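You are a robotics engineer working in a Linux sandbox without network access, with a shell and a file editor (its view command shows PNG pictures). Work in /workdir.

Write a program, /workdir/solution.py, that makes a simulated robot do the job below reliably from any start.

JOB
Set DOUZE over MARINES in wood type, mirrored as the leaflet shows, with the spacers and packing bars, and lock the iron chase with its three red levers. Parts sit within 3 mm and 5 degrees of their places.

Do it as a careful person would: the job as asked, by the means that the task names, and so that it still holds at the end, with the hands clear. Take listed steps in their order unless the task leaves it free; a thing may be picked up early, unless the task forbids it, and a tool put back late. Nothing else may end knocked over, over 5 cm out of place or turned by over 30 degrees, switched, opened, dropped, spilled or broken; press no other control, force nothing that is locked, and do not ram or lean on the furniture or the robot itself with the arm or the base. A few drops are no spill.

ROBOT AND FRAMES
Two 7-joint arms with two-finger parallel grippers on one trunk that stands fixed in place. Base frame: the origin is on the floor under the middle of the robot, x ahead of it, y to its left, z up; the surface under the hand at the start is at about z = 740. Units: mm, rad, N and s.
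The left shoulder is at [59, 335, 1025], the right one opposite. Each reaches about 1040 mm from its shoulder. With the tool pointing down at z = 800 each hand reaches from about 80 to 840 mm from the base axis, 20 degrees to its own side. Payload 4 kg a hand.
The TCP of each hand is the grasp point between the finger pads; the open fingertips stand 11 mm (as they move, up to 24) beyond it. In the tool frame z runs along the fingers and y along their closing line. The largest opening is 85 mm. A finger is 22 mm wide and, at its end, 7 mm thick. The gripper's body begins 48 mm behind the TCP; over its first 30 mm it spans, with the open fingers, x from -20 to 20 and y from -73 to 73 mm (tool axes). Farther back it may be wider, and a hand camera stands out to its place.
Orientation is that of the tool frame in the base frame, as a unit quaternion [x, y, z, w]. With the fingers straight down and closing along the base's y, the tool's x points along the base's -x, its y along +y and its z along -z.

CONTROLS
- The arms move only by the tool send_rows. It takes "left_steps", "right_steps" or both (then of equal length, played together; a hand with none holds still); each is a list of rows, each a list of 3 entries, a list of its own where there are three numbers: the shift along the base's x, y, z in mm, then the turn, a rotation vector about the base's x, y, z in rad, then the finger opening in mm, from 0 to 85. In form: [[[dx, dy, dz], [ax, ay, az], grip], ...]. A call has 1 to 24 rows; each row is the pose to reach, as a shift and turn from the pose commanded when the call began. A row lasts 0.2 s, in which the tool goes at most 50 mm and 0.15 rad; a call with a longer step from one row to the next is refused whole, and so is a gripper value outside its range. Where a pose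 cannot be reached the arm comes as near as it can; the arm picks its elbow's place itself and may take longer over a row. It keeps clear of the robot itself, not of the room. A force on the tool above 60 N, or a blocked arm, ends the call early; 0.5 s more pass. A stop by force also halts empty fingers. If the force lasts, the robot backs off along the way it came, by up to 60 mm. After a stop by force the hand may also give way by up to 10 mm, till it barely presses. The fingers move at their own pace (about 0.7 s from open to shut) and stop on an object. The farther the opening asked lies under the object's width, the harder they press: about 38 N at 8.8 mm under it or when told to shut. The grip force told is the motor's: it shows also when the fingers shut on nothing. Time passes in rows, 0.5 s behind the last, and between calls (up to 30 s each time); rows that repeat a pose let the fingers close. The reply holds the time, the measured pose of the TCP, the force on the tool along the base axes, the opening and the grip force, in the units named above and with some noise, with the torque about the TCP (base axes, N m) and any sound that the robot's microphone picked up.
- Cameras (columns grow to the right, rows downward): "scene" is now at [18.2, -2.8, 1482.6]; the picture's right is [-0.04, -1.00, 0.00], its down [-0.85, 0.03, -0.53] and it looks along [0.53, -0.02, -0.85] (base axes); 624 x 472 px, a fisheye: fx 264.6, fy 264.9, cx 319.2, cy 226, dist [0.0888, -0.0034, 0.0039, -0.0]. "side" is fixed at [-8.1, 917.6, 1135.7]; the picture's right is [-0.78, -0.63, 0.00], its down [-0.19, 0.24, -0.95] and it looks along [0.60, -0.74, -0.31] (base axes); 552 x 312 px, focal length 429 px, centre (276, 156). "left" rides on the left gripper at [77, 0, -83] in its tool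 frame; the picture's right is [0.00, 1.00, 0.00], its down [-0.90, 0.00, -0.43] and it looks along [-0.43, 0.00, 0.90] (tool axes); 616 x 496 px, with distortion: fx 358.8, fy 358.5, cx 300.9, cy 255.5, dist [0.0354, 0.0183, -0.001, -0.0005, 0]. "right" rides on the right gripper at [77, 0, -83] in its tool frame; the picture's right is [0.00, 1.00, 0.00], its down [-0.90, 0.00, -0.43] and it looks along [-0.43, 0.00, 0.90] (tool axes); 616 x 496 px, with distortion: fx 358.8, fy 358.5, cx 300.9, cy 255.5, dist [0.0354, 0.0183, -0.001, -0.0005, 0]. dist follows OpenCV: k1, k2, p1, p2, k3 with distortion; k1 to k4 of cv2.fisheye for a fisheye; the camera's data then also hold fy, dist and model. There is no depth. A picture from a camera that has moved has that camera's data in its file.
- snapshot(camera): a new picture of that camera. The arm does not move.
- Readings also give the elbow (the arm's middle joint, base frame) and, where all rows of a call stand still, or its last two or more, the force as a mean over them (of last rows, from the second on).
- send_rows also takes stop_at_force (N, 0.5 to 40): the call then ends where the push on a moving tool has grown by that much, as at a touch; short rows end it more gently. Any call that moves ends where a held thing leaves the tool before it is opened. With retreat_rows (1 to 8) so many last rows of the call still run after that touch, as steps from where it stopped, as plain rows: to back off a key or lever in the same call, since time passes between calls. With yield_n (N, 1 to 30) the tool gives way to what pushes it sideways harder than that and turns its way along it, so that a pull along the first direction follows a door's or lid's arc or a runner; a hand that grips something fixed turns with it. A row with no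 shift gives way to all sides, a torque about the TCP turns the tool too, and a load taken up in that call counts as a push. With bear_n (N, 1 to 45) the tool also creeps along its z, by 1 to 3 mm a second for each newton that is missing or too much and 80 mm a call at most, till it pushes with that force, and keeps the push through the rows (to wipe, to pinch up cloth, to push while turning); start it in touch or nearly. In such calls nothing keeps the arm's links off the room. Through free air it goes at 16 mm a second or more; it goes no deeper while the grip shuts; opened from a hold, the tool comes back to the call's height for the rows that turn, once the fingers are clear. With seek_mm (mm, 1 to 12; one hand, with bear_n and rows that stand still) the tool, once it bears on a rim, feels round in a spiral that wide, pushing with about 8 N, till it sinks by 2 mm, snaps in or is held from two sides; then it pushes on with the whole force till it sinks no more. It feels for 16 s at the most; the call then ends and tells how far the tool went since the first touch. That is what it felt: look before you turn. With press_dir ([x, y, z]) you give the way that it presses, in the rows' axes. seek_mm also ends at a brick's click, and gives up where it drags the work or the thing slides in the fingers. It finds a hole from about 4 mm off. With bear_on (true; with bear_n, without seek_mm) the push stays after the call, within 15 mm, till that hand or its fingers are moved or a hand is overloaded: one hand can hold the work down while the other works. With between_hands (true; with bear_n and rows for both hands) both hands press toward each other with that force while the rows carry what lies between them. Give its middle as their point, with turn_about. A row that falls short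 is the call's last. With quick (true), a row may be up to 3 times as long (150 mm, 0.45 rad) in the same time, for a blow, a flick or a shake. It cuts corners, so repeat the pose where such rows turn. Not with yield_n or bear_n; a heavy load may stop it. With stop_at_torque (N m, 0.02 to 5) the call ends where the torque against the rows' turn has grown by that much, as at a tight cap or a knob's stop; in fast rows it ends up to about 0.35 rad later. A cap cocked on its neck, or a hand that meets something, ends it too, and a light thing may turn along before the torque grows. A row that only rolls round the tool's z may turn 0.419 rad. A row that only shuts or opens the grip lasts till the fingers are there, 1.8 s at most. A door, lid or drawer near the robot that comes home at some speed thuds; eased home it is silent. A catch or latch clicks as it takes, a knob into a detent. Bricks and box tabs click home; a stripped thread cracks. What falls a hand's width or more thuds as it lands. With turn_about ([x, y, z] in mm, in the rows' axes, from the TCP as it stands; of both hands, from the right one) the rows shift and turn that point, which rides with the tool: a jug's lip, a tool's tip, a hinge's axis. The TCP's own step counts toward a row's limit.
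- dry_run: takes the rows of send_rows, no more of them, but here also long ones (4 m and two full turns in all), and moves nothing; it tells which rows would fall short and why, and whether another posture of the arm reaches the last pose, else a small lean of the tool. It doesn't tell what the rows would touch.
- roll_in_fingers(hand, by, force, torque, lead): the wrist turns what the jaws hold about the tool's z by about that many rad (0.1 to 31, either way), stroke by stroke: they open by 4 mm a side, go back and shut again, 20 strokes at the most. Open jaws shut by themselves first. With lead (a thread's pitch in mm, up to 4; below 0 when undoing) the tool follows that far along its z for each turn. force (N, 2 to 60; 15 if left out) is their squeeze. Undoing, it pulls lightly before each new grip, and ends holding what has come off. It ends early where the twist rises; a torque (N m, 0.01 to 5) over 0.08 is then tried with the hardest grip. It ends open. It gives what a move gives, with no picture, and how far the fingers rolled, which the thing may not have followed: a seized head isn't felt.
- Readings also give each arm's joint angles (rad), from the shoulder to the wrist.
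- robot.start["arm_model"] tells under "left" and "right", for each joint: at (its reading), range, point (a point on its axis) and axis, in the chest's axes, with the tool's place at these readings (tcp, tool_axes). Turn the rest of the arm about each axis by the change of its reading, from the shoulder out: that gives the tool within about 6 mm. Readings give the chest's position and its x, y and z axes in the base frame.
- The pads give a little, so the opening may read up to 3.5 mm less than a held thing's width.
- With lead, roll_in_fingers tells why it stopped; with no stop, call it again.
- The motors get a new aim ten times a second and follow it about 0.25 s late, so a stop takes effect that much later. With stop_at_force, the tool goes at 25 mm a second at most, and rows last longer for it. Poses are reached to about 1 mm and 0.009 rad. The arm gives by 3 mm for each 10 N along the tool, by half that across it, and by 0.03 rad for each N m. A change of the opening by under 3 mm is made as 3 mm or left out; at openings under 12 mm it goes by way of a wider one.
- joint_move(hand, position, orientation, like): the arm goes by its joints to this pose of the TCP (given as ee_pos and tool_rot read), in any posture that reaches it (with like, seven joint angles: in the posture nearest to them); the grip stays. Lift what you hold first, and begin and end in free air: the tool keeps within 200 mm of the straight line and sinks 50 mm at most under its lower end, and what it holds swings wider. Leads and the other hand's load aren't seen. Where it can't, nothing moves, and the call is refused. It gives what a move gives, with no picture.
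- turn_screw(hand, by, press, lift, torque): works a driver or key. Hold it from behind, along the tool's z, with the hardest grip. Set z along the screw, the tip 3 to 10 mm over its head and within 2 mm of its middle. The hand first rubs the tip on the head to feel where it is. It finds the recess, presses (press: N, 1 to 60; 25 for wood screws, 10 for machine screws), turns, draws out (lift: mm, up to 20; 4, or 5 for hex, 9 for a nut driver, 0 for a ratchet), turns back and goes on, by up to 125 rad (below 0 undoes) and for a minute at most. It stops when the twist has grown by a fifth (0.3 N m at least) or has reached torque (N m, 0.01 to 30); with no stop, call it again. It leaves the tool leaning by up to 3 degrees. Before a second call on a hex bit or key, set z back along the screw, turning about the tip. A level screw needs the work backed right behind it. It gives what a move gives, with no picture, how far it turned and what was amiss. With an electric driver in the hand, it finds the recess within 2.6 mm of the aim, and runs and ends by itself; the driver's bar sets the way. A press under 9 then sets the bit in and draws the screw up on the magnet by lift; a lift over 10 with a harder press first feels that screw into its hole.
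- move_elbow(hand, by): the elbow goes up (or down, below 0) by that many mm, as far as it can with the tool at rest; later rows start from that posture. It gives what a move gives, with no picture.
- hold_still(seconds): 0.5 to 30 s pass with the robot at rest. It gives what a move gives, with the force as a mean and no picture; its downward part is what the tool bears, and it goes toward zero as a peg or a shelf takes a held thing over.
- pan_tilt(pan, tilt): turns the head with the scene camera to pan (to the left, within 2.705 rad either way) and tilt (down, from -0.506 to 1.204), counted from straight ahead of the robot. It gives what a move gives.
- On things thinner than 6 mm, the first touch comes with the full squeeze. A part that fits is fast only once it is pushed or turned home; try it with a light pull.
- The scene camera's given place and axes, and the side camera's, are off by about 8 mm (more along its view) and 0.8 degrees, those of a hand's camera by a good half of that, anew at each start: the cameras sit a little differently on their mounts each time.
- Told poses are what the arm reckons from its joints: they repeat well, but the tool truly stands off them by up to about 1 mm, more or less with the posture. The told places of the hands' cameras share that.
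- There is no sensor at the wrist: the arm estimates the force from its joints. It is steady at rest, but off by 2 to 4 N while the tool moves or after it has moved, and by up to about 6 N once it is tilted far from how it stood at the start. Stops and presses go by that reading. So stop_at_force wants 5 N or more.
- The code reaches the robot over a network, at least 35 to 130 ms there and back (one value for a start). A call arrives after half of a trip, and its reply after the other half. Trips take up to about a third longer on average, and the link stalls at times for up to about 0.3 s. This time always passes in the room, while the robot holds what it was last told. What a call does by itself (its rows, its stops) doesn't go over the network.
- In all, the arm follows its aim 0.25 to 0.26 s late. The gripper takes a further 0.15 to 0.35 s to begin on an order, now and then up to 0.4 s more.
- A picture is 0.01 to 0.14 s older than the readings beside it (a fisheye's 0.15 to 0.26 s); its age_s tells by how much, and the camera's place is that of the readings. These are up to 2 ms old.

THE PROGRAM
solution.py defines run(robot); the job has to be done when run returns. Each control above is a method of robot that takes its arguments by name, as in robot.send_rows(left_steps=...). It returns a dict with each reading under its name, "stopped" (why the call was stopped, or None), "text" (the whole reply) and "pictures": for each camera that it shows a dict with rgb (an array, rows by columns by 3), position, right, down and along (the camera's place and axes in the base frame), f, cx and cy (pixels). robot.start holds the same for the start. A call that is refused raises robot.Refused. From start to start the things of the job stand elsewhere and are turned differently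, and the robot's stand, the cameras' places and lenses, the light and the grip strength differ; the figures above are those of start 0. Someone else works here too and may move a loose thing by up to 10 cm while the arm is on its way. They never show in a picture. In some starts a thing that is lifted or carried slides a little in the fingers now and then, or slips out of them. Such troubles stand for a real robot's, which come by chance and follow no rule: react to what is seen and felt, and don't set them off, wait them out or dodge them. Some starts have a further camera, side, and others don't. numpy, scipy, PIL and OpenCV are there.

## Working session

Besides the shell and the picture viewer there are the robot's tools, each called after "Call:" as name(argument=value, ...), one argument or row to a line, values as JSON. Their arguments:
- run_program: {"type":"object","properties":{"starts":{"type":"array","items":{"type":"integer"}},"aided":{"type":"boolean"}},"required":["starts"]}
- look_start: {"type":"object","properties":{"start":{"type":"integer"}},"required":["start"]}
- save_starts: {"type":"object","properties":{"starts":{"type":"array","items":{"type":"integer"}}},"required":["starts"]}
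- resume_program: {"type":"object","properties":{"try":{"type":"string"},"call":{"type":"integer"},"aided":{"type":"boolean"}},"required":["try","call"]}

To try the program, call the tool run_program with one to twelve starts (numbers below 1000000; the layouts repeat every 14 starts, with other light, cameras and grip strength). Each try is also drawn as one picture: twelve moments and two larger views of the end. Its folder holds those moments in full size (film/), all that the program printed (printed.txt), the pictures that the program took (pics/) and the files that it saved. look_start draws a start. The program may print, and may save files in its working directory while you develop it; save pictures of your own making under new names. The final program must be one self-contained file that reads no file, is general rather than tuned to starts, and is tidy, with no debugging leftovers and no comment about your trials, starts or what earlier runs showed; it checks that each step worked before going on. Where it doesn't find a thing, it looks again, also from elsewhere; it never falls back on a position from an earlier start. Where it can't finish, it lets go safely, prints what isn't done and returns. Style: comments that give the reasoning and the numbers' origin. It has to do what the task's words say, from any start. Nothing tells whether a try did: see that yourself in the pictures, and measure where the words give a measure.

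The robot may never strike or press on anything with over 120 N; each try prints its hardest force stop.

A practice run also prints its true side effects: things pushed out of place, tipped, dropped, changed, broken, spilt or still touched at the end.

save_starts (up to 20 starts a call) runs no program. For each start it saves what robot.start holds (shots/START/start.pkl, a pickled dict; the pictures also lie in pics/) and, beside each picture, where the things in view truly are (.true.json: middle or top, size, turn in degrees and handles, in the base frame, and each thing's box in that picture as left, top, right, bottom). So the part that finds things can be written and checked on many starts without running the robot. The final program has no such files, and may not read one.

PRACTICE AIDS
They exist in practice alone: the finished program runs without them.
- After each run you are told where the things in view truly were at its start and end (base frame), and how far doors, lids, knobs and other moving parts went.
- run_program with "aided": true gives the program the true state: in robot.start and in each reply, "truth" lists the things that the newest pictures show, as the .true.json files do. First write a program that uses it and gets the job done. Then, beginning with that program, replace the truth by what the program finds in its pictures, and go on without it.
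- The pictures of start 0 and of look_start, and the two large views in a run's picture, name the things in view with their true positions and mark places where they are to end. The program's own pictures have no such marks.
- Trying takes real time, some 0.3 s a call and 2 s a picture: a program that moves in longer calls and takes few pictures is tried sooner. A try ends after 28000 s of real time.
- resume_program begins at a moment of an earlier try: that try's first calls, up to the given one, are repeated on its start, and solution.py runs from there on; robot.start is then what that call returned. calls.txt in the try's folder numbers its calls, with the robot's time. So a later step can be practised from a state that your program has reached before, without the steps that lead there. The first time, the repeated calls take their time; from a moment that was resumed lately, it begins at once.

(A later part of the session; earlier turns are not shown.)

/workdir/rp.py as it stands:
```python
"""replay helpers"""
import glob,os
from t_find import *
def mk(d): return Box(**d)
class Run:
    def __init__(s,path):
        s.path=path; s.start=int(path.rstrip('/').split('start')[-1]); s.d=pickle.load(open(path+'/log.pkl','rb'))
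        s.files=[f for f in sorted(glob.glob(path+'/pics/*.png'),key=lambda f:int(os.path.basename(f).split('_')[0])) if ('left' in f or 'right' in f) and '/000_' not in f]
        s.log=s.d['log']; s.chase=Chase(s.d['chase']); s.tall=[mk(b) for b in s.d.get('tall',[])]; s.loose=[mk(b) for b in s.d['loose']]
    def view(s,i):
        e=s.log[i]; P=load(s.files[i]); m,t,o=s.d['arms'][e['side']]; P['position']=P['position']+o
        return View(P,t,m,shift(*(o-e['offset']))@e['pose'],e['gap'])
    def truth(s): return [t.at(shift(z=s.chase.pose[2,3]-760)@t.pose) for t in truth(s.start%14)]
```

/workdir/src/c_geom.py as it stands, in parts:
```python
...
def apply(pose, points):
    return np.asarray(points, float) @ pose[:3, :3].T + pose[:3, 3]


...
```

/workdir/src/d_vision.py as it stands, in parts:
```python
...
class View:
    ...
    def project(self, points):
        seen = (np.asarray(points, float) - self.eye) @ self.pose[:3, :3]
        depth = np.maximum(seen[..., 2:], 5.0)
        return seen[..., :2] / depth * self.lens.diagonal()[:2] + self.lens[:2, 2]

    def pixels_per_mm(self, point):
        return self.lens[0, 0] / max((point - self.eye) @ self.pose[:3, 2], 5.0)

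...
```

View /workdir/runs/008_start0/film.png

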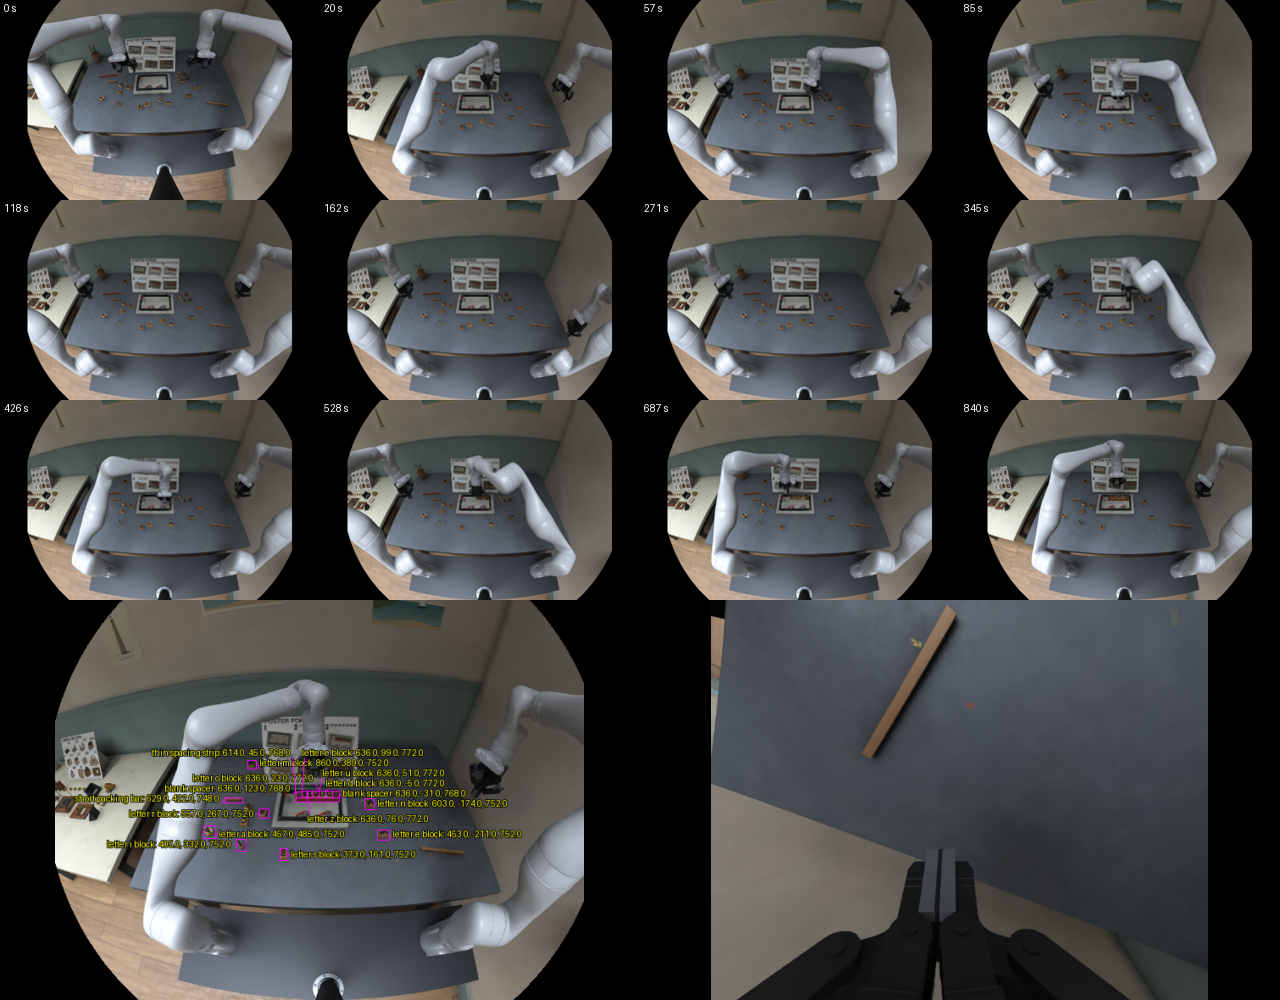

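```bash
cd /workdir && awk 'NR>=95 && NR<=215' runs/008_start0/calls.txt | cut -c1-150; cat rp.py
```

```text
95 310.4 s send_rows
96 315.0 s send_rows
97 318.2 s send_rows
98 318.4 s snapshot
99 319.9 s send_rows
100 321.9 s send_rows
101 323.2 s send_rows
102 324.7 s send_rows
103 326.7 s send_rows
104 326.8 s snapshot
105 332.1 s send_rows
106 335.5 s send_rows
107 335.6 s snapshot
108 338.3 s send_rows
109 339.9 s send_rows
110 342.6 s send_rows
111 343.8 s send_rows
112 345.4 s send_rows
113 346.4 s send_rows
114 347.6 s send_rows
115 347.8 s snapshot
116 352.0 s send_rows
117 354.4 s send_rows
118 355.6 s send_rows
119 357.8 s send_rows
120 359.8 s send_rows
121 361.4 s send_rows
122 362.5 s send_rows
123 363.7 s send_rows
124 363.8 s snapshot
125 365.4 s send_rows
126 367.6 s send_rows
127 368.8 s send_rows
128 369.6 s send_rows
129 371.6 s send_rows
130 373.2 s send_rows
131 374.3 s send_rows
132 375.5 s send_rows
133 375.6 s snapshot
134 377.1 s send_rows
135 379.3 s send_rows
136 380.6 s send_rows
137 381.4 s send_rows
138 383.2 s send_rows
139 384.8 s send_rows
140 385.9 s send_rows
141 387.1 s send_rows
142 387.2 s snapshot
143 392.0 s send_rows
144 395.6 s send_rows
145 395.7 s snapshot
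146 397.3 s send_rows
147 399.3 s send_rows
148 400.7 s send_rows
149 402.1 s send_rows
150 404.2 s send_rows
151 404.3 s snapshot
152 406.5 s send_rows
153 406.6 s snapshot
154 409.3 s send_rows
155 411.0 s send_rows
156 413.6 s send_rows
157 415.2 s send_rows
158 416.8 s send_rows
159 417.9 s send_rows
160 419.1 s send_rows
161 419.2 s snapshot
162 423.4 s send_rows
163 425.8 s send_rows
164 427.0 s send_rows
165 429.2 s send_rows
166 431.0 s send_rows
167 432.7 s send_rows
168 433.7 s send_rows
169 435.2 s send_rows
170 435.3 s snapshot
171 438.3 s send_rows
172 438.4 s snapshot
173 440.0 s send_rows
174 442.0 s send_rows
175 443.2 s send_rows
176 444.4 s send_rows
177 446.4 s send_rows
178 446.6 s snapshot
179 450.2 s send_rows
180 450.3 s snapshot
181 453.0 s send_rows
182 454.7 s send_rows
183 457.3 s send_rows
184 459.1 s send_rows
185 460.7 s send_rows
186 461.8 s send_rows
187 463.0 s send_rows
188 463.1 s snapshot
189 467.3 s send_rows
190 469.7 s send_rows
191 470.9 s send_rows
192 472.9 s send_rows
193 474.9 s send_rows
194 476.6 s send_rows
195 477.6 s send_rows
196 479.1 s send_rows
197 479.2 s snapshot
198 483.3 s send_rows
199 488.4 s send_rows
200 488.5 s snapshot
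201 490.1 s send_rows
202 492.1 s send_rows
203 493.3 s send_rows
204 494.7 s send_rows
205 496.7 s send_rows
206 496.8 s snapshot
207 500.6 s send_rows
208 500.7 s snapshot
209 503.5 s send_rows
210 505.1 s send_rows
211 508.1 s send_rows
212 509.6 s send_rows
213 511.2 s send_rows
214 512.3 s send_rows
215 513.5 s send_rows
"""replay helpers"""
import glob,os
from t_find import *
def mk(d): return Box(**d)
class Run:
        s.path=path; s.start=int(path.rstrip('/').split('start')[-1]); s.d=pickle.load(open(path+'/log.pkl','rb'))
        s.files=[f for f in sorted(glob.glob(path+'/pics/*.png'),key=lambda f:int(os.path.basename(f).split('_')[0])) if ('left' in f or 'right' in f) and '/000_' not in f]
        s.log=s.d['log']; s.chase=Chase(s.d['chase']); s.tall=[mk(b) for b in s.d.get('tall',[])]; s.loose=[mk(b) for b in s.d['loose']]
    def view(s,i):
        e=s.log[i]; P=load(s.files[i]); m,t,o=s.d['arms'][e['side']]; P['position']=P['position']+o
        return View(P,t,m,shift(*(o-e['offset']))@e['pose'],e['gap'])
    def truth(s): return [t.at(shift(z=s.chase.pose[2,3]-760)@t.pose) for t in truth(s.start%14)]
```

```bash
cd /workdir && cat > crop.py <<'EOF'
"""crop.py run size scale idx... : crops round the chase's middle (or u,v) -> v/a.png"""
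import sys
from rp import *
r=Run(sys.argv[1]); u,v,half=map(float,sys.argv[2].split(',')); cols=int(sys.argv[3]); out=[]
for i in map(int,sys.argv[4:]):
    V=r.view(i); p=apply(r.chase.pose,[u,v,15]); c=V.project(p); h=int(half*V.pixels_per_mm(p))
    M=np.float32([[200/h,0,200-c[0]*200/h],[0,200/h,200-c[1]*200/h]])
    im=cv2.warpAffine(np.clip(V.rgb*1.2,0,255).astype(np.uint8),M,(400,400),flags=cv2.INTER_CUBIC)
    cv2.putText(im,str(i),(5,20),0,0.7,(255,255,0),2); out.append(im)
while len(out)%cols: out.append(np.zeros_like(out[0]))
cv2.imwrite('v/a.png',np.vstack([np.hstack(out[k:k+cols]) for k in range(0,len(out),cols)])[...,::-1])
EOF
OMP_NUM_THREADS=1 python3 crop.py runs/008_start0 90,25,70 3 55 56 57 69 70 71
```

```text
(no output)
```

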